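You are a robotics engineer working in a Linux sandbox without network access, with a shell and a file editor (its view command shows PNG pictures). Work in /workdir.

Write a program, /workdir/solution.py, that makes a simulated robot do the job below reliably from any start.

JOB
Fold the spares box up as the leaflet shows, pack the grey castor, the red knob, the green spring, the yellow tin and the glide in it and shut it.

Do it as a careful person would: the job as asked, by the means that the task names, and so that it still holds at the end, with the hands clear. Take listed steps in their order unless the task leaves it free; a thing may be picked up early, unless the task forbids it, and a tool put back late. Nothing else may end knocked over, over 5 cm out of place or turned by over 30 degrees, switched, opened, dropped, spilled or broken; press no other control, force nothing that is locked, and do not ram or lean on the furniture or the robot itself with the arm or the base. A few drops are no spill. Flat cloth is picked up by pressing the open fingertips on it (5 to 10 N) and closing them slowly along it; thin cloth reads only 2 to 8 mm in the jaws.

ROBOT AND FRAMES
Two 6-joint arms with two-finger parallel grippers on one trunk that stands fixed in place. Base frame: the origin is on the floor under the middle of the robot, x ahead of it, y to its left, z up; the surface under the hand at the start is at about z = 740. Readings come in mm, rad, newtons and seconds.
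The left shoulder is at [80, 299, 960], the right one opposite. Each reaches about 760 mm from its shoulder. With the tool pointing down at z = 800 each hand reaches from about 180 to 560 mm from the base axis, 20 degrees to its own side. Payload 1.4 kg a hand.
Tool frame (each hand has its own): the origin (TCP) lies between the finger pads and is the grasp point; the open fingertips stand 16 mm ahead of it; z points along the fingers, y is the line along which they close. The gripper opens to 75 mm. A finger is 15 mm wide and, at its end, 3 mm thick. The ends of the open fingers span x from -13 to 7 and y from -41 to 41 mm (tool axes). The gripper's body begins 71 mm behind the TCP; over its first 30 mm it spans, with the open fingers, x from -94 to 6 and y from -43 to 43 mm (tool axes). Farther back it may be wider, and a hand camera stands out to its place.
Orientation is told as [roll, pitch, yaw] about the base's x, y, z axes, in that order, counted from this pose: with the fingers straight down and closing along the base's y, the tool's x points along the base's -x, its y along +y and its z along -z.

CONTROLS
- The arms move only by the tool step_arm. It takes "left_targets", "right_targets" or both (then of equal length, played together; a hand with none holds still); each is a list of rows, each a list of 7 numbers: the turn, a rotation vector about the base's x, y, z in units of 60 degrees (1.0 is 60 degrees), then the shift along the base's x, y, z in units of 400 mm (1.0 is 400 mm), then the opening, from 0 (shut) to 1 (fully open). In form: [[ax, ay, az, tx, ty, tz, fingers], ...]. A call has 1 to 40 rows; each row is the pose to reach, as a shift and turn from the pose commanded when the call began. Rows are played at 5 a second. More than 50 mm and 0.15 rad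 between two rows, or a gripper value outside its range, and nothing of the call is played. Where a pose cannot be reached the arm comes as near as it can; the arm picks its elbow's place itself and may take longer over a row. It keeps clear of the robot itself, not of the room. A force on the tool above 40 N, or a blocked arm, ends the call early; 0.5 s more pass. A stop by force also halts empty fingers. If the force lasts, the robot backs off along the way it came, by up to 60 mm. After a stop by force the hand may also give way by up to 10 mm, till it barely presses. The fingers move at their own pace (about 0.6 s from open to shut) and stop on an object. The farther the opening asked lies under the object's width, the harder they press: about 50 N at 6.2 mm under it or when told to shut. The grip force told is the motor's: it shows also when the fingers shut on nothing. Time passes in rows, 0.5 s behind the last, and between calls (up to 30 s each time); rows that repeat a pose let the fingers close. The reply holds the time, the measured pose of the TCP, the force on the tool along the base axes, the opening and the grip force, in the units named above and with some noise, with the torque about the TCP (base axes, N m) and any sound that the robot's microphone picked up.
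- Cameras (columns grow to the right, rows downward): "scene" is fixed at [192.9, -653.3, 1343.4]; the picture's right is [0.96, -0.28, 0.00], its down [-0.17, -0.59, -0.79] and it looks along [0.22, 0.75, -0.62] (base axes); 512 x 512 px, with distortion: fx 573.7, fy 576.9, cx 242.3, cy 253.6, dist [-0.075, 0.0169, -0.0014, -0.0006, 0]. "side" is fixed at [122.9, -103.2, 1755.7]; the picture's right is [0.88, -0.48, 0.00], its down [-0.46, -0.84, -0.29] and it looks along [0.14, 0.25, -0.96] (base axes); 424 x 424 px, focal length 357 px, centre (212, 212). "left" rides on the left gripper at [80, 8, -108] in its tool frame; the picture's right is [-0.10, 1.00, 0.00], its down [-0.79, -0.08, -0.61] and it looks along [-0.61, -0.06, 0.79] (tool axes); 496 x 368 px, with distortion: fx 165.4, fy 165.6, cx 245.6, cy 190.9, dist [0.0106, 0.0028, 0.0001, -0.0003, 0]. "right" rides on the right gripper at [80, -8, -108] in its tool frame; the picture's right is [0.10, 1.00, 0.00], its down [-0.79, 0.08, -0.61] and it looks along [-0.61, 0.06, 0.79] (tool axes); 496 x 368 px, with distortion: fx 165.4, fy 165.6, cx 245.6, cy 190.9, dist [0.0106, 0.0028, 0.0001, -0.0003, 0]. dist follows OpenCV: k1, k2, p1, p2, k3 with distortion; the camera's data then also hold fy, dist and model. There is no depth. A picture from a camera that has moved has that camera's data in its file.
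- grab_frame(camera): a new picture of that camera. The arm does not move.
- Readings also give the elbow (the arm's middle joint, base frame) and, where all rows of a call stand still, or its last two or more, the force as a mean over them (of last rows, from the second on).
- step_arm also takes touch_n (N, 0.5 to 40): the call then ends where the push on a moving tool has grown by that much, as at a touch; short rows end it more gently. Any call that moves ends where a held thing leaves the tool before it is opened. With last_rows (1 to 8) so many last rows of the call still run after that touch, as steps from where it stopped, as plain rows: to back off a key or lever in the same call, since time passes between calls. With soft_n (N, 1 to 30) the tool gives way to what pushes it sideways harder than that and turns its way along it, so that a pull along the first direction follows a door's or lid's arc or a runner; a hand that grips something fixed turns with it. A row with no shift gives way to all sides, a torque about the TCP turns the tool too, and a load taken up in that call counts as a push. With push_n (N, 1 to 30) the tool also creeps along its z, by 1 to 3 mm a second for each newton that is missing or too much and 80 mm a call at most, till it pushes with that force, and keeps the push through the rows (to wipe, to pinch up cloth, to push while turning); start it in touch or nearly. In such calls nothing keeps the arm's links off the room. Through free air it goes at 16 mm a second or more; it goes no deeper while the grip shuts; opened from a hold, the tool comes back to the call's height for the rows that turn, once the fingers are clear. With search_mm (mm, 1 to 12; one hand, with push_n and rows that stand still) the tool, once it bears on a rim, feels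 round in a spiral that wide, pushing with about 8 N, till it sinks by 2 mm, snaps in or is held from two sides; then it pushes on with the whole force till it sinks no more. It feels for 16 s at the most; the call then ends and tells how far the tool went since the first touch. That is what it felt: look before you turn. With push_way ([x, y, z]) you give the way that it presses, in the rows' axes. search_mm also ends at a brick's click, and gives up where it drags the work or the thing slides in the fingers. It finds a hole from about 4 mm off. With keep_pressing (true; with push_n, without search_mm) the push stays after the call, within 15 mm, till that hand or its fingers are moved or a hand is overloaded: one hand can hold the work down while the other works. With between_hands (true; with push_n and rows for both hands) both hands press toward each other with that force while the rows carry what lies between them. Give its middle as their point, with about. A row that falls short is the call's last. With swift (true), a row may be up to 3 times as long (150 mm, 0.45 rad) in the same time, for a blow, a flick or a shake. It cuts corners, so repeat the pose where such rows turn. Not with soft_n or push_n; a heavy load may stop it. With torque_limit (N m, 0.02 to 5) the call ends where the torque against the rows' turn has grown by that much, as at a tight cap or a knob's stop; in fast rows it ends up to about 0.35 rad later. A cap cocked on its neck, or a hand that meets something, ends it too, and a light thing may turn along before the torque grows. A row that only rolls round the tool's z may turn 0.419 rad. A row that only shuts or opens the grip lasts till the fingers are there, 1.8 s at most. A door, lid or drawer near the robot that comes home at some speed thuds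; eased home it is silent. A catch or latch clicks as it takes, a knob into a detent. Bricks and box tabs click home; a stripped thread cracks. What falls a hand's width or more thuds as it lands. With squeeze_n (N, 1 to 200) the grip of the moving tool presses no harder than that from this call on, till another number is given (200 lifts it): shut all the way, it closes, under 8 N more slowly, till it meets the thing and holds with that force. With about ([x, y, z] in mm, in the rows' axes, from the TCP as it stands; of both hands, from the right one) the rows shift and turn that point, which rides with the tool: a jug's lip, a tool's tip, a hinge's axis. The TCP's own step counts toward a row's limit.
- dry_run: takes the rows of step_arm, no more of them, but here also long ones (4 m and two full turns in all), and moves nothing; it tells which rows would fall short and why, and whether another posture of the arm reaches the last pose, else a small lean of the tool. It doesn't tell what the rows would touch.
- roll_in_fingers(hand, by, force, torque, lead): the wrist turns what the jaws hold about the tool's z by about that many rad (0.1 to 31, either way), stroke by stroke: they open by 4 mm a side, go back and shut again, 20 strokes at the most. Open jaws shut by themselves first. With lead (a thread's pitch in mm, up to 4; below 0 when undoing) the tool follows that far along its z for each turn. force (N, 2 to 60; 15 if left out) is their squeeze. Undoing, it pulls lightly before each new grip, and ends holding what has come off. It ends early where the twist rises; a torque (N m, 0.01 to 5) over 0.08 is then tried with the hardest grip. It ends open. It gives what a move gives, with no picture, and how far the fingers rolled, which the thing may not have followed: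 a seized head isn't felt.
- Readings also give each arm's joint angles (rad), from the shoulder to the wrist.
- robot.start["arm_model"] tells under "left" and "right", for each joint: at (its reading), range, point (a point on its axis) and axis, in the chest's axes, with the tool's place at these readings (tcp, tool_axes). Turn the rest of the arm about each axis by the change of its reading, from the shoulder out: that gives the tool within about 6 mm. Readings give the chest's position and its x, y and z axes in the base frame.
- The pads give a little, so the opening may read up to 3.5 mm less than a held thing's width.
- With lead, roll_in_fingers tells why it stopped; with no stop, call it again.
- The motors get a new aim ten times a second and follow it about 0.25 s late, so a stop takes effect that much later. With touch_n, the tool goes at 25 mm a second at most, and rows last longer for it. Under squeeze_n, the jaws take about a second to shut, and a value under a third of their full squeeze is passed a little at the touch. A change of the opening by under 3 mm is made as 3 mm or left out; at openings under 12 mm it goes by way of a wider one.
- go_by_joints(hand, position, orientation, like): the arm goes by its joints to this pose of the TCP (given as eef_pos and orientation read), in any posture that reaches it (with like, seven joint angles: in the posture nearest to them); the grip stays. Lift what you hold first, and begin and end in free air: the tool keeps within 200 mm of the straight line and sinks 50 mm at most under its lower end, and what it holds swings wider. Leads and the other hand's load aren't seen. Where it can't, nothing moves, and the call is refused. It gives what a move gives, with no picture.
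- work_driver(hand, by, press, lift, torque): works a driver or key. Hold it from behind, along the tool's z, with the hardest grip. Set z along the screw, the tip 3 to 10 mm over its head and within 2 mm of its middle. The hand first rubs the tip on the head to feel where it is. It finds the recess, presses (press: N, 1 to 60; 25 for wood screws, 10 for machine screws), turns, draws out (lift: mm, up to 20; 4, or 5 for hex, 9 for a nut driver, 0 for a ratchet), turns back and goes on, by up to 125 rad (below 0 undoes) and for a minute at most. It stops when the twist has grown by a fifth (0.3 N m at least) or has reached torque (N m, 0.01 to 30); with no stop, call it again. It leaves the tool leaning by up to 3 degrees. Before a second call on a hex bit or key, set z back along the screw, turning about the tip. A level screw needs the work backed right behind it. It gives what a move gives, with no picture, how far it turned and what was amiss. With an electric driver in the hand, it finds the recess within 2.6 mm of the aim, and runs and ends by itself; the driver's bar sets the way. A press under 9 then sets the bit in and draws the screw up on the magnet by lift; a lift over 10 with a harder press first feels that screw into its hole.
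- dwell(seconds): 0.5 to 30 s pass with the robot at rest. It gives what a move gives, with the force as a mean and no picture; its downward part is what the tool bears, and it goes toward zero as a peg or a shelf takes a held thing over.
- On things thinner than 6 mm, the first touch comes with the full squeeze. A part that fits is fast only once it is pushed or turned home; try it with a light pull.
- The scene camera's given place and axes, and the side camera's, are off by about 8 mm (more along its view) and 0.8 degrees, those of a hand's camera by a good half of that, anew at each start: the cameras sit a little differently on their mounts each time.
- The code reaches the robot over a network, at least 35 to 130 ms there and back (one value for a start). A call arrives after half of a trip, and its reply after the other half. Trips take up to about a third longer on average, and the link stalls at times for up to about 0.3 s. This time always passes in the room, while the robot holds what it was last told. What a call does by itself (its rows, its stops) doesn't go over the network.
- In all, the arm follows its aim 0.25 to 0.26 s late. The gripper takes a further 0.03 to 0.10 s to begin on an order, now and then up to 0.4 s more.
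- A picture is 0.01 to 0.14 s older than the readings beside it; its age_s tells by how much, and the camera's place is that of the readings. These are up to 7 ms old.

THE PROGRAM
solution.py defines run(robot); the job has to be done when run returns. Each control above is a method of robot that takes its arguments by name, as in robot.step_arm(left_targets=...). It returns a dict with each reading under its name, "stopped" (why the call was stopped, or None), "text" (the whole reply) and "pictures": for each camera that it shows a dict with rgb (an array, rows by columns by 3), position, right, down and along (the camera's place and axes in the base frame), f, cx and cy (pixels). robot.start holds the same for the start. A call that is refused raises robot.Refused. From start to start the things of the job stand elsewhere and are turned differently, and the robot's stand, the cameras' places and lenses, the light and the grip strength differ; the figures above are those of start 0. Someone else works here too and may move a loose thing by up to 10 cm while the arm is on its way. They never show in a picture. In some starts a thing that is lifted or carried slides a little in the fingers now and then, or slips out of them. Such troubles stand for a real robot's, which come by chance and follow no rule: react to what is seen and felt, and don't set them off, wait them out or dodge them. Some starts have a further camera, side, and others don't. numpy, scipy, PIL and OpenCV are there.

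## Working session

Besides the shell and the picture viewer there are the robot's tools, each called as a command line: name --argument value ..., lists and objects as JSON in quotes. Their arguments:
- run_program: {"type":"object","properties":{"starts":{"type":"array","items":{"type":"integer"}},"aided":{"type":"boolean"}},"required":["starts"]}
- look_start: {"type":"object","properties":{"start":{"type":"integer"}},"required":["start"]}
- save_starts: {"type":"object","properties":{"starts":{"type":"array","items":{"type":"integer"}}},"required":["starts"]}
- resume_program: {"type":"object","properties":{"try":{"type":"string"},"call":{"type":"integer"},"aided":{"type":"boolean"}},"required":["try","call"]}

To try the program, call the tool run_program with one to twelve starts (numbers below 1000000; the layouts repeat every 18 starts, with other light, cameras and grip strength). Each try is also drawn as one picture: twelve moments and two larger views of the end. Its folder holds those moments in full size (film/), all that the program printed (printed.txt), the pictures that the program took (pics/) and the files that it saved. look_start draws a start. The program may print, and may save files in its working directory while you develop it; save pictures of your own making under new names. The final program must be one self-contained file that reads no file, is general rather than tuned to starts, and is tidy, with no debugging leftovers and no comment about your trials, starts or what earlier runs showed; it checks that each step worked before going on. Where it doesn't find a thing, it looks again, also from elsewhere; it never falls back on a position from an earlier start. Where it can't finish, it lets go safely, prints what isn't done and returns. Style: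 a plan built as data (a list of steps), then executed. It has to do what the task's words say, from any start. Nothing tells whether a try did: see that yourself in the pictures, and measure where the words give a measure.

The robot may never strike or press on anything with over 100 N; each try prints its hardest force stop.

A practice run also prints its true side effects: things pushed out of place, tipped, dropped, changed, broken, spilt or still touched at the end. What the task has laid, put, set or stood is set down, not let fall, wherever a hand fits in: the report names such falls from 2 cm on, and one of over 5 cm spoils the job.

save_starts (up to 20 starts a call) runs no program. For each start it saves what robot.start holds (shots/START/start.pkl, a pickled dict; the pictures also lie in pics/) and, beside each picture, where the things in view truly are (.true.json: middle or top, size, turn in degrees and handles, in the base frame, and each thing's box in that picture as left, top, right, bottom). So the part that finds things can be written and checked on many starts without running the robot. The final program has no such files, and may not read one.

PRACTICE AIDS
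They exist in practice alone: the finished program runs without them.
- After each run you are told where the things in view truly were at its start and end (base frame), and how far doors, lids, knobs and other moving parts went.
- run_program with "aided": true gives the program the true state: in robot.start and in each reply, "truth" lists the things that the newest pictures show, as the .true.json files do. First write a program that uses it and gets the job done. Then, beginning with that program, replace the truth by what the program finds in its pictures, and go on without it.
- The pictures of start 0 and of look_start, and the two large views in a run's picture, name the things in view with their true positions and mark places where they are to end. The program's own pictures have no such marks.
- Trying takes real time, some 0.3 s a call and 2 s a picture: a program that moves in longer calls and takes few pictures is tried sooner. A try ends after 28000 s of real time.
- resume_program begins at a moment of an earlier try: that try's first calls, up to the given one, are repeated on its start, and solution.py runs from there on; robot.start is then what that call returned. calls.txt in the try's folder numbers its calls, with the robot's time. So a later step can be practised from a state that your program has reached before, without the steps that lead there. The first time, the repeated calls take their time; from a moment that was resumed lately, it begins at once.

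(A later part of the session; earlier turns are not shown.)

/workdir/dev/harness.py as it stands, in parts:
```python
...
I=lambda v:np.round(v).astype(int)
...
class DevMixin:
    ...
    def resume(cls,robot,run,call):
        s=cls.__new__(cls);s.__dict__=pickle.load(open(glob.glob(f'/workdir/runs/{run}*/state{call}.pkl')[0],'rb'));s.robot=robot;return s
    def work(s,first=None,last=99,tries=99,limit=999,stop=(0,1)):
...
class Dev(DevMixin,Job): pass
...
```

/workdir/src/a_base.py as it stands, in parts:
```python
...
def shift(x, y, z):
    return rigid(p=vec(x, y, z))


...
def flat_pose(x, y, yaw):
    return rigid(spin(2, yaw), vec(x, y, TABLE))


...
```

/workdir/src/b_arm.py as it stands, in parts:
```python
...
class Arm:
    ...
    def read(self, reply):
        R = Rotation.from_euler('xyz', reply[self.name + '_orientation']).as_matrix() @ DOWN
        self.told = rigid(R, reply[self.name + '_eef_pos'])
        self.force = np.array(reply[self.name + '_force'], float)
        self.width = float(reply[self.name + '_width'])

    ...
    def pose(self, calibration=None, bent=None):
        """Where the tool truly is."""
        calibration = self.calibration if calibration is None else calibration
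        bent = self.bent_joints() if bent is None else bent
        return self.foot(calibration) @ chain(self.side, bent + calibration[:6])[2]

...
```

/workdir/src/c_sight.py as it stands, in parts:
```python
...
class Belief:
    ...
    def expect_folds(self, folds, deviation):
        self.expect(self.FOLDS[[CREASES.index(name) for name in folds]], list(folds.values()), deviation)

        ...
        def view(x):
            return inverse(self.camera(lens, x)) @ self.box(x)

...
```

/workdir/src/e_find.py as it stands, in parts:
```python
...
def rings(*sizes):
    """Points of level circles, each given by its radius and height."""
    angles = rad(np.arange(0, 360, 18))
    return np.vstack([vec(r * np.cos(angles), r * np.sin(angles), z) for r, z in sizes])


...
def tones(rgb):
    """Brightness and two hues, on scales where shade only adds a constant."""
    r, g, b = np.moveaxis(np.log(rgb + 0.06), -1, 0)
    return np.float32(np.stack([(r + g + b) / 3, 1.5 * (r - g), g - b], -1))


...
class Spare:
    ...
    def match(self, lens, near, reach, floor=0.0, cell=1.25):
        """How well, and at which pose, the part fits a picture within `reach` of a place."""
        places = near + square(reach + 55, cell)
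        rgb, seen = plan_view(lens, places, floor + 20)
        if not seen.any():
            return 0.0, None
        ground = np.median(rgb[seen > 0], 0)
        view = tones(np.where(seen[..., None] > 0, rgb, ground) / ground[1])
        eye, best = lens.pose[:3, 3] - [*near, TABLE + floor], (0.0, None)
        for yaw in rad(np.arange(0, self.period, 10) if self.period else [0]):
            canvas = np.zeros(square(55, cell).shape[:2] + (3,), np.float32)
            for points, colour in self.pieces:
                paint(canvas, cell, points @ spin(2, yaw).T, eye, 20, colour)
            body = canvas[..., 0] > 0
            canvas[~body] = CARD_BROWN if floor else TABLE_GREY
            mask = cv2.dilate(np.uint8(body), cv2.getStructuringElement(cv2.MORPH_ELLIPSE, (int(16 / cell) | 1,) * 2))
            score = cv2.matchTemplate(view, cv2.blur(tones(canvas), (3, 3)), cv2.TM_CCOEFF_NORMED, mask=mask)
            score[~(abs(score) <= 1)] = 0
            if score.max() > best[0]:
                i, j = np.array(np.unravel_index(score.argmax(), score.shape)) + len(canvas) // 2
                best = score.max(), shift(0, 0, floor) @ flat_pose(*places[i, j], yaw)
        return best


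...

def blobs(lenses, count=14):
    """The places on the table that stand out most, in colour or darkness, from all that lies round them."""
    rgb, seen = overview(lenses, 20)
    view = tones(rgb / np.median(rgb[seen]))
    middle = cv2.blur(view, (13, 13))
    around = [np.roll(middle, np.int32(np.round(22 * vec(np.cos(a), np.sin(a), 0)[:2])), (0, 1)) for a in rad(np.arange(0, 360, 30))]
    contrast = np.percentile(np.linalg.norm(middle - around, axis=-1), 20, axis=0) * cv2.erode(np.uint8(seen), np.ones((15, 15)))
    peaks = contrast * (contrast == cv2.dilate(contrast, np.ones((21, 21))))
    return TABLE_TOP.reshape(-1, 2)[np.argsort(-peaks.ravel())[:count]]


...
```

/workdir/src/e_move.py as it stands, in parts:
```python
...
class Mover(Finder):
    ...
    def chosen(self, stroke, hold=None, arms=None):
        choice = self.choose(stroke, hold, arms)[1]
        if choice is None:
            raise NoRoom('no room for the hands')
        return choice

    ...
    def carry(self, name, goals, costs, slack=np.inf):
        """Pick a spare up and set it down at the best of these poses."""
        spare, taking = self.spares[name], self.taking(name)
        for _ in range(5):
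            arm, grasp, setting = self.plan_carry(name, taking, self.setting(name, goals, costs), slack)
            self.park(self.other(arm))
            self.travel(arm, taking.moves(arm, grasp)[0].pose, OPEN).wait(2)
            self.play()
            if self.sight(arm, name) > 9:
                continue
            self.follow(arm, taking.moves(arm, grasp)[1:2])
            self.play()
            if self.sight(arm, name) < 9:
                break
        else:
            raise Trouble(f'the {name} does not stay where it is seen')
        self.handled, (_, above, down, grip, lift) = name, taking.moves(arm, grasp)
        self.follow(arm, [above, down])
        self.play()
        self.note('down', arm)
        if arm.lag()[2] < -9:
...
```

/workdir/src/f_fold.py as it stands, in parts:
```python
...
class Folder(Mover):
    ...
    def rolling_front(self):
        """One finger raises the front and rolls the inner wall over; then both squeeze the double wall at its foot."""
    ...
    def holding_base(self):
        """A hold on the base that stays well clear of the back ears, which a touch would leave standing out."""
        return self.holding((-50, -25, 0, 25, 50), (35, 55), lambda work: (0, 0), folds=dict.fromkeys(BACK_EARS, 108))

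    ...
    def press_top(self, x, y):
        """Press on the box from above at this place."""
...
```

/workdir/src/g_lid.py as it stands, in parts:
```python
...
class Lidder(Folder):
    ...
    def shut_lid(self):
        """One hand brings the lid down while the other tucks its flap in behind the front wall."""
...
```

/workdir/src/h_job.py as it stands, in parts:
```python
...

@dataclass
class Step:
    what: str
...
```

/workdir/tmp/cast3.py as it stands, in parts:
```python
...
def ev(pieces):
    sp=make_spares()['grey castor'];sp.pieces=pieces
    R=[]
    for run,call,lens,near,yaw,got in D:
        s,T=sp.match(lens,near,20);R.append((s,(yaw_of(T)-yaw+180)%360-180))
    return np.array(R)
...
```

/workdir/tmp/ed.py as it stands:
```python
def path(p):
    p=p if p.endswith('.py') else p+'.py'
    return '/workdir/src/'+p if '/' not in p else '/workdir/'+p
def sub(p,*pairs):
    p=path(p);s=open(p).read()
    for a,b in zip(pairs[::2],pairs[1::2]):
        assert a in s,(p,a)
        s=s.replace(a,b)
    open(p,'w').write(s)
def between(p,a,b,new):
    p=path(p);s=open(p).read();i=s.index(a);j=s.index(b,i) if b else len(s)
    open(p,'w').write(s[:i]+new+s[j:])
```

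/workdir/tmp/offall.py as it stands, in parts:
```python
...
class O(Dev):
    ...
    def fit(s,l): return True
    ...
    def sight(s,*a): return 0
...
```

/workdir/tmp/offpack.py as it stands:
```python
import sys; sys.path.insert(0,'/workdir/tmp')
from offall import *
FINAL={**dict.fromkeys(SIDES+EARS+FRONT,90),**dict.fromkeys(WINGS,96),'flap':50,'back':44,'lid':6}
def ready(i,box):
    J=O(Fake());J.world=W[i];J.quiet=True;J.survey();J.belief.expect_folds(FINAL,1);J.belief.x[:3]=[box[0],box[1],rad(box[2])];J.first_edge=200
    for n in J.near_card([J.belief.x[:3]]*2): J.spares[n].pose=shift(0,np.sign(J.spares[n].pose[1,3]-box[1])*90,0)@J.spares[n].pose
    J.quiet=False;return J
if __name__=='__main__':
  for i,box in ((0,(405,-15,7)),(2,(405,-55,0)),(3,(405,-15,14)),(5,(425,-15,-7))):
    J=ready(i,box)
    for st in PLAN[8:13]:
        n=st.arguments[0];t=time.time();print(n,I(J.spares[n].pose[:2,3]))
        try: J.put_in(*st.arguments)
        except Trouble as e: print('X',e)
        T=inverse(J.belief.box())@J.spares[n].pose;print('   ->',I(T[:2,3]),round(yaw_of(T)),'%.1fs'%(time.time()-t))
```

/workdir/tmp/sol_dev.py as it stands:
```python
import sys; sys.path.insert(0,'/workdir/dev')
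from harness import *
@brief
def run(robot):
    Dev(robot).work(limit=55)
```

```bash
cd /workdir/tmp; export OMP_NUM_THREADS=1 OPENBLAS_NUM_THREADS=1; cat > e3.py <<'EOF'
from ed import *
sub('e_find','''@dataclass
class Spare:''','''def detail(view):
    """The fine pattern of a view in tones, with the hues stressed."""
    return (view - cv2.blur(view, (13, 13))) * np.float32([1, 3, 3])


@dataclass
class Spare:''',
'''        eye, best = lens.pose[:3, 3] - [*near, TABLE + floor], (0.0, None)
''','''        eye, fits = lens.pose[:3, 3] - [*near, TABLE + floor], []
''')
between('e_find','''            score = cv2.matchTemplate(view, cv2.blur''','''def blobs''','''            model, n = cv2.blur(tones(canvas), (3, 3)), len(canvas)
            score = cv2.matchTemplate(view, model, cv2.TM_CCOEFF_NORMED, mask=mask)
            score[~(abs(score) <= 1)] = 0
            i, j = np.unravel_index(score.argmax(), score.shape)
            fine = cv2.matchTemplate(detail(view[i:i + n, j:j + n]), detail(model), cv2.TM_CCOEFF_NORMED).item()
            fits.append((score[i, j] + 2 * fine, score[i, j], shift(0, 0, floor) @ flat_pose(*places[i + n // 2, j + n // 2], yaw)))
        return max(fits, key=lambda fit: fit[0])[1:]


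def make_spares():
    dark, metal, hood = (0.36, 0.36, 0.38), (1.15, 1.1, 0.95), rings((22.5, 8), (22.5, 25))
    castor = [(rings((20.5, 0), (20.5, 15)), (0.85, 0.85, 0.88)), (rings((17, 15), (17, 25)), (0.15, 0.15, 0.16)),
              (hood[hood[:, 0] > -3], (0.28, 0.28, 0.29)), (rod(6.5, 0, 25, 14, 23), (0.28, 0.28, 0.29)),
              (rod(4, 32, 46, 14, 23), (1.6, 1.55, 1.4)), (rings((19.7, 27), (19.7, 38)), (1.25, 1.25, 1.3)),
              (rings((14.6, 38)), (0.28, 0.28, 0.29))]
    return {'grey castor': Spare(castor, [(0, 1, 22), (24, 15.5, 8), (43, 15.5, 7)], 18, 44, 360, (-20, 0, 20, 40, 60)),
            'red knob': Spare([(rings((21.5, 0), (21.5, 32)), (1.4, 0.38, 0.33))], [(0, 0, 22)], 16, 43),
            'green spring': Spare([(rod(13.5, -18, 18, 0, 13.5), (0.3, 0.66, 0.34))], [(-7, 0, 16), (7, 0, 16)], 13, 27, 180, (-20, 0, 20)),
            'yellow tin': Spare([(rings((23.5, 0), (23.5, 22)), (1.45, 1.1, 0.3))], [(0, 0, 24)], 12, 47),
            'glide': Spare([(rings((21, 0), (21, 6), (8, 17)), dark), (rings((5, 18), (5, 40)), metal)], [(0, 0, 21)], 30, 10)}


''')
sub('e_move','''        for _ in range(5):
            arm, grasp, setting''','''        for tolerance in (9, 9, 12, 16, 20):
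            arm, grasp, setting''','''self.sight(arm, name) > 9:''','''self.sight(arm, name) > tolerance:''','''self.sight(arm, name) < 9:''','''self.sight(arm, name) < tolerance:''')
EOF
python3 e3.py; cat > cast7.py <<'EOF'
exec(open('cast3.py').read().split('def show')[0])
R=ev(make_spares()['grey castor'].pieces);print(R[:,0].min(),R[:,0].mean(),np.sort(I(R[:,1])))
EOF
python3 cast7.py; ls; sed -n 1,60p offall.py; cat pic.py
```

```text
0.8158280253410339 0.8796737088876612 [-5 -5 -5 -5 -5 -5 -5 -5 -5 -5 -5 -5 -5 -5 -4 -4 -4 -4 -4 -4 -4 -4  0  0  0  2  2  2  5  5  5  5  5  5  5  5  5  5  5  5  5  5  5  6  6  6  6  6  6  6  6]
K.sh
L.sh
a.png
a.txt
a1.py
a2.py
a3.py
an.py
b.txt
beads.py
c1.py
c2.py
cal1.py
cal2.py
cal3.py
cal4.py
cal5.py
cal6.py
cal7.py
cal8.py
cal9.py
cast.pkl
cast2.py
cast3.py
cast4.py
cast5.py
cast6.py
cast7.py
castdata.py
col.py
crop.py
dbg.py
dry.py
e1.py
e2.py
e3.py
ed.py
end.py
fits.pkl
fuse.py
g.py
geo.py
kin0.py
leaf.png
leaf.py
m.jpg
m.py
m0.png
m1.png
m2.png
map.log
map.pkl
map.py
mont.py
mos.png
o0.txt
o1.txt
o3.txt
o4.txt
o6.txt
oA.txt
off1.py
off2.py
off3.py
offall.py
offpack.py
ortho.py
p1.py
p2.py
p3.py
p4.py
p5.py
p6.py
pic.py
pp.py
prof
r1.py
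r2.py
r3.py
r4.py
r5.py
r6.py
rect.py
s.py
sol_062.py
sol_dev.py
sv.py
sv0.pkl
sv1.pkl
sv10.pkl
sv11.pkl
sv12.pkl
sv13.pkl
sv14.pkl
sv15.pkl
sv16.pkl
sv17.pkl
sv2.pkl
sv3.pkl
sv4.pkl
sv5.pkl
sv6.pkl
sv7.pkl
sv8.pkl
sv9.pkl
t1.py
t2.py
t3.py
tape.py
top.py
top2.py
truth.py
worlds.pkl
import sys; sys.path.insert(0,'/workdir/dev')
from harness import *
W=pickle.load(open('/workdir/tmp/worlds.pkl','rb'))
class O(Dev):
    rows=0;echo='only'
    def play(s,**k):
        s.rows+=max(len(a.rows) for a in s.arms)+2.5;s.now=s.rows/5
        for a in s.arms:
            a.rows=[];a.aim=a.last_row;a.width=max(a.opening,2)+10*(a.opening==48);a.told=chain(a.side,a.q-a.calibration[:6]-a.yielding(a.q,a.push,a.at)[0])[2]
        s.clicks+=2
    def look(s,arm): s.rows+=5
    def picture(s,arm): return None
    def fit(s,l): return True
    def note(s,*a): pass
    def save(s): pass
    def place_leaflet(s): pass
    def sight(s,*a): return 0
    def check_load(s,*a): pass
    def inspect(s,g=()):
        n=len(s.view_box([name for guesses in g for name in guesses[0]]))
        if n<2: s.log('VIEWS',n)
    def sink(s,arm,holder,*m): s.follow(arm,m,holder);s.play()
    def roll_front(s): s.tiny=1;super().roll_front();s.tiny=0
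    def crack_w(s): pass
    def recover(s): s.let_go()
    def drive(s,arm,holder,path,angles,lead=0): s.follow(arm,path[::12]+path[-1:],holder);s.play();return angles[-1]
    def crack(s,n): super().crack(n);s.belief.expect_folds({'top':8,'inner':5} if n=='inner' else {n:14},1)
    def fold_over(s,n,a):
        super().fold_over(n,a)
        if n.endswith('side'): s.belief.expect_folds({n:90,n[:-4]+'front ear':-22,n[:-4]+'back ear':-22},1)
        if n.endswith('wing'): s.belief.expect_folds({n:96},1)
    def shut_lid(s): super().shut_lid();s.belief.expect_folds({'back':88,'lid':93,'flap':85},1)
    def survey(s):
        w=s.world;s.spares=make_spares();s.belief.x[:3]=w['box'];s.obstacles=[moved(LEAFLET,w['leaflet'])]
        for n in s.spares: s.spares[n].pose=w['spares'][n]
        o=apply(s.belief.box(),edge_points(panel_frames({})));s.first_edge,s.middle=o[:,0].min(),o[:,1].mean()
        s.log('views',len(s.views(s.FIRST_VIEWS)),len(s.views(s.CLOSE_VIEWS)),len(s.views(s.MORE_VIEWS)))
if __name__=='__main__':
    for i in sys.argv[1].split(','):
        J=O(Fake());J.world=W[int(i)];t=time.time();print('#####',i);J.work(last=int(sys.argv[2]) if len(sys.argv)>2 else 99);print('cpu',round(time.time()-t))
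import sys;sys.path.insert(0,'/workdir/dev')
from harness import *
import json
from PIL import Image
def picture(run,call):
    d=glob.glob(f'/workdir/runs/{run}*')[0]
    grabs=[int(l.split()[0]) for l in open(d+'/calls.txt') if 'grab_frame' in l]
    fs=sorted(glob.glob(d+'/pics/*.png'),key=lambda f:int(os.path.basename(f).split('_')[0]));fs=[f for f in fs if not os.path.basename(f).startswith('000')]
    assert len(fs)==len(grabs),(len(fs),len(grabs))
    f=fs[grabs.index(call)];p=json.load(open(f[:-3]+'json'));p['rgb']=np.array(Image.open(f))[...,:3];p['cam']=f.split('_')[-1][:-4];return p
def state(run,call):
    d=glob.glob(f'/workdir/runs/{run}*')[0]
    ns=sorted(int(os.path.basename(f)[5:-4]) for f in glob.glob(d+'/state*.pkl'));n=max([k for k in ns if k<=call and k>0] or [ns[1]])
    J=Dev.resume(None,run,n);J.echo='only';return J
def lens_of(J,run,call):
    p=picture(run,call);arm=[a for a in J.arms if a.name==p['cam']][0]
    lens=Lens(p,J.gains[arm],arm);arm.told=lens.pose@inverse(MOUNT[arm.name]);arm.push=np.zeros(6);lens.bent=arm.bent_joints();lens.pose=J.belief.camera(lens,J.belief.x)
    lens.hide(J.shapes(arm,arm.joints(arm.pose()),75)[0],RADII,SHELF);lens.n=call
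    return lens
```

```bash
cd /workdir/tmp; export OMP_NUM_THREADS=1 OPENBLAS_NUM_THREADS=1; cat > off4.py <<'EOF'
from offpack import *
O.likeliest=lambda s,l,g:g[0]
for i,box in ((0,(405,-15,7)),(2,(405,-55,0)),(3,(405,60,167)),(5,(425,-15,-7)),(5,(385,25,-14))):
    J=ready(i,box);print('##',box)
    J.spares={}
    J.belief.expect_folds({**dict.fromkeys(CREASES,0),**dict.fromkeys(SIDES+EARS,90),'top':8,'inner':5},1)
    J.chosen(J.rolling_front(),J.holding_base())
    J.belief.expect_folds({'front':52,'top':55,'inner':64},1)
    try: J.chosen(J.rolling_front(),J.holding_base())
    except Trouble as e: print(e)
    J.belief.expect_folds(FINAL,1)
    try: J.shut_lid();J.press_top(0,-45)
    except Trouble as e: print('X',e)
EOF
python3 off4.py
```

```text
## (405, -15, 7)
0 choose rolling_front 1.25 right [0. 1. 0.] [  0.  55.  45.   0. -28.] 0.4s
0 choose rolling_front 1.25 right [0. 1. 0.] [  0.  55.  45.   0. -28.] 0.3s
0 choose swinging_lid 0.73 left [  0. -30. -42.   0.] [  0. -71. -90.   0.  32.] 0.2s
0 choose tucking 0.4 right [ 0.  0.  0. 32.] None 0.1s
0   view right 70 [-160    0  206] 90 0.5s
0 choose holding 0.0 right [  0. -45.  90.   0.   0.] None 0.0s
## (405, -55, 0)
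0 choose rolling_front 1.4 right [0. 1. 0.] [  0.  55.  45.   0. -28.] 0.4s
0 choose rolling_front 1.4 right [0. 1. 0.] [  0.  55.  45.   0. -28.] 0.4s
0 choose swinging_lid 0.73 left [  0. -30. -42.   0.] [  0. -71. -90.   0.  32.] 0.2s
0 choose tucking 0.4 right [ 0.  0.  0. 32.] None 0.1s
0   view right 82 [-160    0  206] 90 0.6s
0 choose holding 0.0 right [  0. -45.  90.   0.   0.] None 0.0s
## (405, 60, 167)
0 choose rolling_front 1.72 left [ 0. -1.  0.] [ 25.  55. 135.  20. -28.] 0.4s
0 choose rolling_front 1.57 left [ 0. -1.  0.] [ 25.  55. 135.  20. -28.] 0.2s
0 choose swinging_lid 0.74 right [  0.  60. -42.   0.] [  0. -71. -90.   0.  32.] 0.2s
0 choose tucking 0.41 left [  0. 180.   0.  32.] None 0.1s
0   view left 82 [160   0 206] 90 0.5s
0 choose holding 0.0 left [  0. -45.  90.   0.   0.] None 0.0s
## (425, -15, -7)
0 choose rolling_front 1.25 right [0. 1. 0.] [  0.  55.  45.   0. -28.] 0.4s
0 choose rolling_front 1.26 right [0. 1. 0.] [  0.  55.  45.   0. -28.] 0.4s
0 choose swinging_lid 1.0 left [  0.   0. -30.   0.] [  0. -71. -45.   0.  32.] 0.2s
0 choose tucking 0.4 right [ 0.  0.  0. 32.] None 0.1s
0   view right 63 [-160  -80  206] 90 0.4s
0 choose holding 0.01 right [  0. -45.  90.   0.   0.] None 0.0s
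## (385, 25, -14)
0 choose rolling_front 1.2 right [0. 1. 0.] [  0.  55.  90.   0. -28.] 0.4s
0 choose rolling_front 1.27 right [0. 1. 0.] [  0.  55.  45.   0. -28.] 0.4s
0 choose swinging_lid 1.03 left [  0.   0. -18.   0.] [  0. -71. -45.   0.  32.] 0.2s
0 choose tucking 0.4 right [ 0.  0.  0. 42.] None 0.1s
0   view right 52 [-80 -80 206] -45 0.4s
0 choose holding 0.01 right [  0. -45.  90.   0.   0.] None 0.0s
```

```bash
cd /workdir; cat > solution.py <<'EOF'
import sys; sys.path.insert(0,'/workdir/dev')
from harness import *
@brief
def run(robot):
    if robot.start['time_s']>1:
        J=Dev.resume(robot,'067_start50',611);J.work(first=13,last=13,tries=1)
    else:
        Dev(robot).work(limit=62)
EOF
cp solution.py tmp/sol_dev.py; rm -rf /tmp/src_bak4; cp -r src /tmp/src_bak4
```

```text
(no output)
```

run_program --starts '[54,55,57,58,59,62,64,65,66,68,69,71]' --aided true

```text
start 54: the program ran to its end; ended at 2570 s after 1212 calls; force stops 0; side effects: none; picture: runs/068_start54/film.png
truly, at the start (base frame, mm): spares box middle [341.0, 47.0, 741.0], turned -12.0 degrees; grey castor middle [250.0, -250.0, 760.0], turned -85.0 degrees; spares box inside top [341.0, 48.0, 743.0], turned -12.0 degrees; red knob middle [332.0, -204.0, 756.0], turned -166.0 degrees; green spring middle [482.0, -152.0, 753.0], turned -127.0 degrees; yellow tin middle [367.0, 466.0, 751.0], turned -59.0 degrees; glide middle [216.0, 402.0, 760.0], turned -35.0 degrees; spares box inner wall middle [308.0, -113.0, 741.0], turned to -0.0 degrees (shut 90.0, open 0.0); spares box wall top middle [314.0, -84.0, 741.0], turned to -0.0 degrees (shut 90.0, open 0.0); spares box back wall middle [362.0, 148.0, 741.0], turned to -0.0 degrees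 (shut 90.0, open 0.0); spares box front wall middle [320.0, -55.0, 741.0], turned to -0.0 degrees (shut 90.0, open 0.0); spares box lid middle [382.0, 244.0, 741.0], turned to 0.0 degrees (shut 90.0, open 0.0); spares box left back ear middle [242.0, 172.0, 741.0], turned to 0.0 degrees (shut 90.0, open 0.0); spares box left lid wing middle [273.0, 270.0, 741.0], turned to 0.0 degrees (shut 90.0, open 0.0); spares box right front ear middle [440.0, -79.0, 741.0], turned to -0.0 degrees (shut 90.0, open 0.0); spares box left front ear middle [200.0, -29.0, 741.0], turned to -0.0 degrees (shut 90.0, open 0.0)
truly, at the end (base frame, mm): spares box middle [484.0, -114.0, 741.0], turned -13.0 degrees; grey castor middle [449.0, -64.0, 763.0], turned 20.0 degrees; spares box inside top [484.0, -112.0, 743.0], turned -13.0 degrees; red knob middle [474.0, -138.0, 759.0], turned -148.0 degrees; green spring middle [528.0, -155.0, 756.0], turned 78.0 degrees; yellow tin middle [527.0, -84.0, 754.0], turned -53.0 degrees; glide middle [216.0, 402.0, 760.0], turned -35.0 degrees; spares box wall top middle [468.0, -186.0, 795.0], turned to 88.7 degrees (shut 90.0, open 0.0); spares box front wall middle [467.0, -189.0, 768.0], turned to 89.5 degrees (shut 90.0, open 0.0); spares box inner wall middle [468.0, -182.0, 769.0], turned to 90.6 degrees (shut 90.0, open 0.0); spares box left side middle [389.0, -93.0, 768.0], turned to 89.8 degrees (shut 90.0, open 0.0); grey castor wheels middle [456.0, -85.0, 763.0], turned to 2.1 degrees (shut 0.0, open 360.0); spares box left lid wing middle [421.0, 34.0, 846.0], turned to 86.7 degrees (shut 90.0, open 0.0); spares box lid flap middle [521.0, 56.0, 924.0], turned to 25.9 degrees (shut 90.0, open 0.0); spares box right side middle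 [578.0, -135.0, 768.0], turned to 89.7 degrees (shut 90.0, open 0.0); spares box left back ear middle [434.0, -27.0, 768.0], turned to 88.1 degrees (shut 90.0, open 0.0)
truly, parts that move: spares box inner wall turns from 90 (shut) to 0 (open) degrees: -0 at the start, -0.1 to 109.1 on the way, 90.6 at the end; spares box wall top turns from 90 (shut) to 0 (open) degrees: -0 at the start, -0.1 to 97.7 on the way, 88.7 at the end; spares box back wall turns from 90 (shut) to 0 (open) degrees: -0 at the start, -0.8 to 90.5 on the way, 31.8 at the end; spares box front wall turns from 90 (shut) to 0 (open) degrees: -0 at the start, -0 to 90.5 on the way, 89.5 at the end; spares box lid turns from 90 (shut) to 0 (open) degrees: 0 at the start, -0.3 to 88.2 on the way, 36.2 at the end; spares box left back ear turns from 90 (shut) to 0 (open) degrees: 0 at the start, -77.4 to 162.3 on the way, 88.1 at the end; spares box left lid wing turns from 90 (shut) to 0 (open) degrees: 0 at the start, 0 to 172 on the way, 86.7 at the end; spares box right front ear turns from 90 (shut) to 0 (open) degrees: -0 at the start, -67.8 to 145.1 on the way, 89.6 at the end
failed at 12 pack the glide
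/workdir/src/g_lid.py:106: RuntimeWarning: invalid value encountered in divide
  ways = [move.force / np.linalg.norm(move.force) for move in moves]
  r = _umath_linalg.det(a, signature=signature)
time up at 13

start 55: the program ran to its end; ended at 1674 s after 777 calls; force stops 2, the hardest at 40 N; side effects: none; picture: runs/068_start55/film.png
truly, at the start (base frame, mm): spares box middle [343.0, -37.0, 741.0], turned 25.0 degrees; grey castor middle [250.0, -300.0, 760.0], turned -85.0 degrees; spares box inside top [343.0, -35.0, 743.0], turned 25.0 degrees; red knob middle [333.0, -369.0, 756.0], turned -13.0 degrees; green spring middle [431.0, -293.0, 753.0], turned -141.0 degrees; yellow tin middle [501.0, 383.0, 751.0], turned 53.0 degrees; glide middle [441.0, 288.0, 760.0], turned -144.0 degrees; spares box wall top middle [399.0, -158.0, 741.0], turned to -0.0 degrees (shut 90.0, open 0.0); spares box lid middle [260.0, 146.0, 741.0], turned to 0.0 degrees (shut 90.0, open 0.0); spares box front wall middle [386.0, -130.0, 741.0], turned to -0.0 degrees (shut 90.0, open 0.0); spares box inner wall middle [411.0, -184.0, 741.0], turned to -0.0 degrees (shut 90.0, open 0.0); spares box back wall middle [300.0, 57.0, 741.0], turned to -0.0 degrees (shut 90.0, open 0.0); spares box left front ear middle [274.0, -181.0, 741.0], turned to -0.0 degrees (shut 90.0, open 0.0); spares box right lid wing middle [360.0, 196.0, 741.0], turned to 0.0 degrees (shut 90.0, open 0.0); spares box right back ear middle [413.0, 108.0, 741.0], turned to 0.0 degrees (shut 90.0, open 0.0); spares box lid flap middle [221.0, 231.0, 741.0], turned to 0.0 degrees (shut 90.0, open 0.0)
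truly, at the end (base frame, mm): spares box middle [378.0, -61.0, 741.0], turned 14.0 degrees; spares box inside top [377.0, -59.0, 743.0], turned 14.0 degrees; spares box wall top middle [396.0, -132.0, 795.0], turned to 89.4 degrees (shut 90.0, open 0.0); spares box front wall middle [397.0, -136.0, 768.0], turned to 89.5 degrees (shut 90.0, open 0.0); spares box inner wall middle [395.0, -129.0, 768.0], turned to 89.8 degrees (shut 90.0, open 0.0); spares box lid flap middle [394.0, -124.0, 766.0], turned to 84.9 degrees (shut 90.0, open 0.0); spares box left side middle [284.0, -85.0, 768.0], turned to 89.7 degrees (shut 90.0, open 0.0); spares box left lid wing middle [288.0, -79.0, 771.0], turned to 91.5 degrees (shut 90.0, open 0.0); spares box lid middle [376.0, -54.0, 791.0], turned to 94.9 degrees (shut 90.0, open 0.0); spares box back wall middle [359.0, 14.0, 768.0], turned to 87.8 degrees (shut 90.0, open 0.0); spares box right lid wing middle [466.0, -34.0, 771.0], turned to 90.1 degrees (shut 90.0, open 0.0); spares box right side middle [472.0, -37.0, 768.0], turned to 89.7 degrees (shut 90.0, open 0.0)
truly, parts that move: spares box wall top turns from 90 (shut) to 0 (open) degrees: -0 at the start, -0.1 to 95 on the way, 89.4 at the end; spares box lid turns from 90 (shut) to 0 (open) degrees: 0 at the start, -1 to 94.9 on the way, 94.9 at the end; spares box front wall turns from 90 (shut) to 0 (open) degrees: -0 at the start, -0.1 to 90.5 on the way, 89.5 at the end; spares box inner wall turns from 90 (shut) to 0 (open) degrees: -0 at the start, -0 to 109.7 on the way, 89.8 at the end; spares box back wall turns from 90 (shut) to 0 (open) degrees: -0 at the start, -1 to 90.5 on the way, 87.8 at the end; spares box left front ear turns from 90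 (shut) to 0 (open) degrees: -0 at the start, -39.9 to 163 on the way, 89.6 at the end; spares box right lid wing turns from 90 (shut) to 0 (open) degrees: 0 at the start, 0 to 170 on the way, 90.1 at the end; spares box right back ear turns from 90 (shut) to 0 (open) degrees: 0 at the start, -68.9 to 162.2 on the way, 89.5 at the end

start 57: the program ran to its end; ended at 2606 s after 1069 calls; force stops 0; side effects: none; picture: runs/068_start57/film.png
truly, at the start (base frame, mm): spares box middle [379.0, -30.0, 741.0], turned -9.0 degrees; grey castor middle [250.0, -300.0, 760.0], turned -85.0 degrees; spares box inside top [379.0, -29.0, 743.0], turned -9.0 degrees; red knob middle [244.0, -422.0, 756.0], turned 60.0 degrees; green spring middle [480.0, -285.0, 753.0], turned -114.0 degrees; yellow tin middle [268.0, 298.0, 751.0], turned 123.0 degrees; glide middle [410.0, 393.0, 760.0], turned 107.0 degrees; spares box inner wall middle [353.0, -191.0, 741.0], turned to -0.0 degrees (shut 90.0, open 0.0); spares box left back ear middle [273.0, 90.0, 741.0], turned to 0.0 degrees (shut 90.0, open 0.0); spares box wall top middle [358.0, -162.0, 741.0], turned to -0.0 degrees (shut 90.0, open 0.0); spares box back wall middle [395.0, 72.0, 741.0], turned to -0.0 degrees (shut 90.0, open 0.0); spares box left lid wing middle [300.0, 189.0, 741.0], turned to 0.0 degrees (shut 90.0, open 0.0); spares box front wall middle [362.0, -132.0, 741.0], turned to -0.0 degrees (shut 90.0, open 0.0); grey castor wheels middle [227.0, -302.0, 760.0], turned to -0.0 degrees (shut 0.0, open 360.0); spares box lid middle [410.0, 168.0, 741.0], turned to 0.0 degrees (shut 90.0, open 0.0); spares box left side middle [257.0, -11.0, 741.0], turned to 0.0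 degrees (shut 90.0, open 0.0)
truly, at the end (base frame, mm): spares box middle [429.0, -94.0, 741.0], turned 24.0 degrees; grey castor middle [250.0, -300.0, 760.0], turned -85.0 degrees; spares box inside top [428.0, -92.0, 743.0], turned 24.0 degrees; red knob middle [244.0, -422.0, 756.0], turned 60.0 degrees; green spring middle [480.0, -285.0, 753.0], turned -114.0 degrees; yellow tin middle [293.0, 406.0, 751.0], turned -86.0 degrees; glide middle [410.0, 393.0, 760.0], turned 107.0 degrees; grey castor wheels middle [227.0, -302.0, 760.0], turned to -0.0 degrees (shut 0.0, open 360.0); spares box left front ear middle [398.0, -189.0, 768.0], turned to 89.6 degrees (shut 90.0, open 0.0); spares box lid flap middle [344.0, 93.0, 904.0], turned to 57.6 degrees (shut 90.0, open 0.0); spares box left side middle [341.0, -134.0, 768.0], turned to 89.4 degrees (shut 90.0, open 0.0); spares box wall top middle [459.0, -161.0, 795.0], turned to 90.1 degrees (shut 90.0, open 0.0); spares box front wall middle [461.0, -164.0, 768.0], turned to 89.5 degrees (shut 90.0, open 0.0); spares box inner wall middle [458.0, -157.0, 768.0], turned to 89.1 degrees (shut 90.0, open 0.0); spares box lid middle [361.0, 56.0, 830.0], turned to 8.1 degrees (shut 90.0, open 0.0); spares box right lid wing middle [450.0, 82.0, 845.0], turned to 90.9 degrees (shut 90.0, open 0.0)
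truly, parts that move: spares box inner wall turns from 90 (shut) to 0 (open) degrees: -0 at the start, -0 to 110.8 on the way, 89.1 at the end; spares box left back ear turns from 90 (shut) to 0 (open) degrees: 0 at the start, -69.4 to 158.9 on the way, 86.2 at the end; spares box wall top turns from 90 (shut) to 0 (open) degrees: -0 at the start, -0 to 98.1 on the way, 90.1 at the end; spares box back wall turns from 90 (shut) to 0 (open) degrees: -0 at the start, -0.2 to 90.5 on the way, 40.5 at the end; spares box left lid wing turns from 90 (shut) to 0 (open) degrees: 0 at the start, 0 to 172 on the way, 92.2 at the end; spares box front wall turns from 90 (shut) to 0 (open) degrees: -0 at the start, -0.1 to 90.6 on the way, 89.5 at the end; grey castor wheels turns from 0 (shut) to 360 (open) degrees: -0 at the start, -0 to -0 on the way, -0 at the end; spares box lid turns from 90 (shut) to 0 (open) degrees: 0 at the start, -1 to 22.7 on the way, 8.1 at the end
failed at 8 pack the grey castor
time up at 9

start 58: the program ran to its end; ended at 1787 s after 922 calls; force stops 0; side effects: none; picture: runs/068_start58/film.png
truly, at the start (base frame, mm): spares box middle [380.0, -38.0, 741.0], turned 2.0 degrees; grey castor middle [300.0, -300.0, 760.0], turned -85.0 degrees; spares box inside top [380.0, -37.0, 743.0], turned 2.0 degrees; red knob middle [263.0, -222.0, 756.0], turned -17.0 degrees; green spring middle [606.0, -134.0, 753.0], turned 162.0 degrees; yellow tin middle [490.0, 369.0, 751.0], turned 37.0 degrees; glide middle [667.0, 225.0, 760.0], turned 63.0 degrees; spares box wall top middle [386.0, -171.0, 741.0], turned to -0.0 degrees (shut 90.0, open 0.0); spares box inner wall middle [387.0, -201.0, 741.0], turned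 to -0.0 degrees (shut 90.0, open 0.0); spares box front wall middle [384.0, -142.0, 741.0], turned to -0.0 degrees (shut 90.0, open 0.0); spares box left front ear middle [262.0, -146.0, 741.0], turned to -0.0 degrees (shut 90.0, open 0.0); grey castor wheels middle [277.0, -302.0, 760.0], turned to -0.0 degrees (shut 0.0, open 360.0); spares box left lid wing middle [260.0, 162.0, 741.0], turned to 0.0 degrees (shut 90.0, open 0.0); spares box left back ear middle [254.0, 59.0, 741.0], turned to 0.0 degrees (shut 90.0, open 0.0); spares box back wall middle [376.0, 65.0, 741.0], turned to -0.0 degrees (shut 90.0, open 0.0); spares box lid middle [373.0, 163.0, 741.0], turned to 0.0 degrees (shut 90.0, open 0.0)
truly, at the end (base frame, mm): spares box middle [400.0, -152.0, 741.0], turned -10.0 degrees; grey castor middle [454.0, -129.0, 763.0], turned -78.0 degrees; spares box inside top [400.0, -151.0, 743.0], turned -10.0 degrees; red knob middle [396.0, -178.0, 759.0], turned -52.0 degrees; green spring middle [348.0, -179.0, 756.0], turned 76.0 degrees; yellow tin middle [367.0, -115.0, 754.0], turned -112.0 degrees; glide middle [449.0, -178.0, 763.0], turned -12.0 degrees; spares box wall top middle [387.0, -225.0, 795.0], turned to 88.7 degrees (shut 90.0, open 0.0); spares box front wall middle [386.0, -228.0, 768.0], turned to 89.5 degrees (shut 90.0, open 0.0); spares box inner wall middle [388.0, -221.0, 769.0], turned to 90.5 degrees (shut 90.0, open 0.0); spares box left side middle [305.0, -135.0, 768.0], turned to 89.7 degrees (shut 90.0, open 0.0); grey castor wheels middle [432.0, -133.0, 763.0], turned to -2.8 degrees (shut 0.0, open 360.0); spares box right side middle [495.0, -170.0, 768.0], turned to 89.1 degrees (shut 90.0, open 0.0); spares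 box lid flap middle [443.0, 83.0, 871.0], turned to 27.2 degrees (shut 90.0, open 0.0); spares box left back ear middle [347.0, -67.0, 768.0], turned to 87.7 degrees (shut 90.0, open 0.0); spares box left lid wing middle [340.0, 30.0, 817.0], turned to 91.0 degrees (shut 90.0, open 0.0)
truly, parts that move: spares box wall top turns from 90 (shut) to 0 (open) degrees: -0 at the start, -0 to 98.1 on the way, 88.7 at the end; spares box inner wall turns from 90 (shut) to 0 (open) degrees: -0 at the start, -0 to 111 on the way, 90.5 at the end; spares box front wall turns from 90 (shut) to 0 (open) degrees: -0 at the start, -0.1 to 90.5 on the way, 89.5 at the end; spares box left front ear turns from 90 (shut) to 0 (open) degrees: -0 at the start, -76.2 to 162.5 on the way, 90 at the end; grey castor wheels turns from 0 (shut) to 360 (open) degrees: -0 at the start, -5.3 to -0 on the way, -2.8 at the end; spares box left lid wing turns from 90 (shut) to 0 (open) degrees: 0 at the start, 0 to 172 on the way, 91 at the end; spares box left back ear turns from 90 (shut) to 0 (open) degrees: 0 at the start, -73.6 to 161.8 on the way, 87.7 at the end; spares box back wall turns from 90 (shut) to 0 (open) degrees: -0 at the start, -0.3 to 90.5 on the way, 9.6 at the end
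failed at 13 shut the lid

start 59: the program ran to its end; ended at 2380 s after 1177 calls; force stops 1, the hardest at 40 N; side effects: none; picture: runs/068_start59/film.png
truly, at the start (base frame, mm): spares box middle [323.0, -19.0, 741.0], turned -24.0 degrees; grey castor middle [250.0, -300.0, 760.0], turned -85.0 degrees; spares box inside top [324.0, -18.0, 743.0], turned -24.0 degrees; red knob middle [461.0, -288.0, 756.0], turned 29.0 degrees; green spring middle [491.0, -110.0, 753.0], turned 142.0 degrees; yellow tin middle [203.0, 360.0, 751.0], turned -122.0 degrees; glide middle [280.0, 314.0, 760.0], turned 41.0 degrees; spares box right front ear middle [393.0, -163.0, 741.0], turned to -0.0 degrees (shut 90.0, open 0.0); spares box left back ear middle [253.0, 125.0, 741.0], turned to 0.0 degrees (shut 90.0, open 0.0); spares box back wall middle [366.0, 75.0, 741.0], turned to -0.0 degrees (shut 90.0, open 0.0); spares box wall top middle [268.0, -141.0, 741.0], turned to -0.0 degrees (shut 90.0, open 0.0); spares box front wall middle [281.0, -113.0, 741.0], turned to -0.0 degrees (shut 90.0, open 0.0); spares box left lid wing middle [305.0, 213.0, 741.0], turned to 0.0 degrees (shut 90.0, open 0.0); spares box inner wall middle [256.0, -167.0, 741.0], turned to -0.0 degrees (shut 90.0, open 0.0); spares box lid middle [406.0, 164.0, 741.0], turned to 0.0 degrees (shut 90.0, open 0.0); spares box left side middle [211.0, 31.0, 741.0], turned to 0.0 degrees (shut 90.0, open 0.0)
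truly, at the end (base frame, mm): spares box middle [466.0, -54.0, 741.0], turned -6.0 degrees; grey castor middle [422.0, -15.0, 763.0], turned 28.0 degrees; spares box inside top [466.0, -53.0, 743.0], turned -6.0 degrees; red knob middle [459.0, -83.0, 759.0], turned 157.0 degrees; green spring middle [513.0, -93.0, 756.0], turned 83.0 degrees; yellow tin middle [203.0, 360.0, 751.0], turned -122.0 degrees; glide middle [406.0, -74.0, 763.0], turned 31.0 degrees; spares box lid flap middle [490.0, 163.0, 892.0], turned to 30.6 degrees (shut 90.0, open 0.0); spares box left lid wing middle [391.0, 112.0, 829.0], turned to 86.9 degrees (shut 90.0, open 0.0); spares box wall top middle [458.0, -127.0, 795.0], turned to 88.6 degrees (shut 90.0, open 0.0); spares box front wall middle [458.0, -131.0, 768.0], turned to 89.5 degrees (shut 90.0, open 0.0); spares box inner wall middle [459.0, -124.0, 769.0], turned to 90.6 degrees (shut 90.0, open 0.0); spares box lid middle [485.0, 116.0, 814.0], turned to 34.9 degrees (shut 90.0, open 0.0); spares box left side middle [370.0, -44.0, 768.0], turned to 89.6 degrees (shut 90.0, open 0.0); spares box left back ear middle [407.0, 27.0, 768.0], turned to 87.2 degrees (shut 90.0, open 0.0); grey castor wheels middle [432.0, -35.0, 763.0], turned to 0.5 degrees (shut 0.0, open 360.0)
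truly, parts that move: spares box right front ear turns from 90 (shut) to 0 (open) degrees: -0 at the start, -59.5 to 156.7 on the way, 89.6 at the end; spares box left back ear turns from 90 (shut) to 0 (open) degrees: 0 at the start, -77.9 to 161.1 on the way, 87.2 at the end; spares box back wall turns from 90 (shut) to 0 (open) degrees: -0 at the start, -0.4 to 90.5 on the way, 17.1 at the end; spares box wall top turns from 90 (shut) to 0 (open) degrees: -0 at the start, -0 to 98.1 on the way, 88.6 at the end; spares box front wall turns from 90 (shut) to 0 (open) degrees: -0 at the start, -0.1 to 90.5 on the way, 89.5 at the end; spares box left lid wing turns from 90 (shut) to 0 (open) degrees: 0 at the start, 0 to 172 on the way, 86.9 at the end; spares box inner wall turns from 90 (shut) to 0 (open) degrees: -0 at the start, -1 to 110.2 on the way, 90.6 at the end; spares box lid turns from 90 (shut) to 0 (open) degrees: 0 at the start, -0.8 to 88.2 on the way, 34.9 at the end
failed at 11 pack the yellow tin
time up at 13

start 62: the program ran to its end; ended at 1881 s after 1003 calls; force stops 1, the hardest at 49 N; side effects: none; picture: runs/068_start62/film.png
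truly, at the start (base frame, mm): spares box middle [444.0, -48.0, 741.0], turned -14.0 degrees; grey castor middle [350.0, -300.0, 760.0], turned -85.0 degrees; spares box inside top [444.0, -46.0, 743.0], turned -14.0 degrees; red knob middle [467.0, -312.0, 756.0], turned 97.0 degrees; green spring middle [652.0, -277.0, 753.0], turned 110.0 degrees; yellow tin middle [555.0, 421.0, 751.0], turned -125.0 degrees; glide middle [413.0, 340.0, 760.0], turned 15.0 degrees; spares box left back ear middle [350.0, 82.0, 741.0], turned to 0.0 degrees (shut 90.0, open 0.0); spares box left lid wing middle [386.0, 178.0, 741.0], turned to 0.0 degrees (shut 90.0, open 0.0); spares box left side middle [325.0, -17.0, 741.0], turned to 0.0 degrees (shut 90.0, open 0.0); grey castor wheels middle [327.0, -302.0, 760.0], turned to -0.0 degrees (shut 0.0, open 360.0); spares box back wall middle [469.0, 52.0, 741.0], turned to 0.0 degrees (shut 90.0, open 0.0); spares box left front ear middle [299.0, -117.0, 741.0], turned to 0.0 degrees (shut 90.0, open 0.0); spares box lid middle [494.0, 147.0, 741.0], turned to -0.0 degrees (shut 90.0, open 0.0); spares box lid flap middle [517.0, 238.0, 741.0], turned to 0.0 degrees (shut 90.0, open 0.0); spares box inner wall middle [404.0, -205.0, 741.0], turned to -0.0 degrees (shut 90.0, open 0.0)
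truly, at the end (base frame, mm): spares box middle [336.0, 27.0, 741.0], turned 25.0 degrees; grey castor middle [270.0, 41.0, 763.0], turned 64.0 degrees; spares box inside top [335.0, 29.0, 743.0], turned 25.0 degrees; red knob middle [344.0, -5.0, 759.0], turned -117.0 degrees; green spring middle [400.0, 16.0, 756.0], turned 115.0 degrees; yellow tin middle [351.0, 76.0, 754.0], turned 41.0 degrees; glide middle [295.0, -30.0, 763.0], turned 33.0 degrees; spares box lid flap middle [269.0, 172.0, 928.0], turned to 32.6 degrees (shut 90.0, open 0.0); spares box right lid wing middle [367.0, 179.0, 848.0], turned to 90.2 degrees (shut 90.0, open 0.0); spares box lid middle [276.0, 158.0, 838.0], turned to 39.3 degrees (shut 90.0, open 0.0); spares box left lid wing middle [200.0, 102.0, 848.0], turned to 88.6 degrees (shut 90.0, open 0.0); spares box right back ear middle [365.0, 124.0, 768.0], turned to 85.7 degrees (shut 90.0, open 0.0); spares box back wall middle [295.0, 117.0, 756.0], turned to 32.9 degrees (shut 90.0, open 0.0); spares box left back ear middle [244.0, 67.0, 768.0], turned to 88.4 degrees (shut 90.0, open 0.0); spares box right side middle [423.0, 68.0, 768.0], turned to 90.1 degrees (shut 90.0, open 0.0); spares box wall top middle [366.0, -39.0, 795.0], turned to 88.5 degrees (shut 90.0, open 0.0)
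truly, parts that move: spares box left back ear turns from 90 (shut) to 0 (open) degrees: 0 at the start, -70.3 to 162.9 on the way, 88.4 at the end; spares box left lid wing turns from 90 (shut) to 0 (open) degrees: 0 at the start, 0 to 172 on the way, 88.6 at the end; spares box left side turns from 90 (shut) to 0 (open) degrees: 0 at the start, 0 to 159.4 on the way, 90.7 at the end; grey castor wheels turns from 0 (shut) to 360 (open) degrees: -0 at the start, -3 to 0.9 on the way, -2.6 at the end; spares box back wall turns from 90 (shut) to 0 (open) degrees: 0 at the start, -0.9 to 90.5 on the way, 32.9 at the end; spares box left front ear turns from 90 (shut) to 0 (open) degrees: 0 at the start, -70.3 to 162.3 on the way, 89.6 at the end; spares box lid turns from 90 (shut) to 0 (open) degrees: -0 at the start, -0.9 to 88.4 on the way, 39.3 at the end; spares box lid flap turns from 90 (shut) to 0 (open) degrees: 0 at the start, 0 to 110.4 on the way, 32.6 at the end
/workdir/src/g_lid.py:106: RuntimeWarning: invalid value encountered in divide
  ways = [move.force / np.linalg.norm(move.force) for move in moves]
  r = _umath_linalg.det(a, signature=signature)
failed at 13 shut the lid

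start 64: the program ran to its end; ended at 1929 s after 867 calls; force stops 1, the hardest at 40 N; side effects: none; picture: runs/068_start64/film.png
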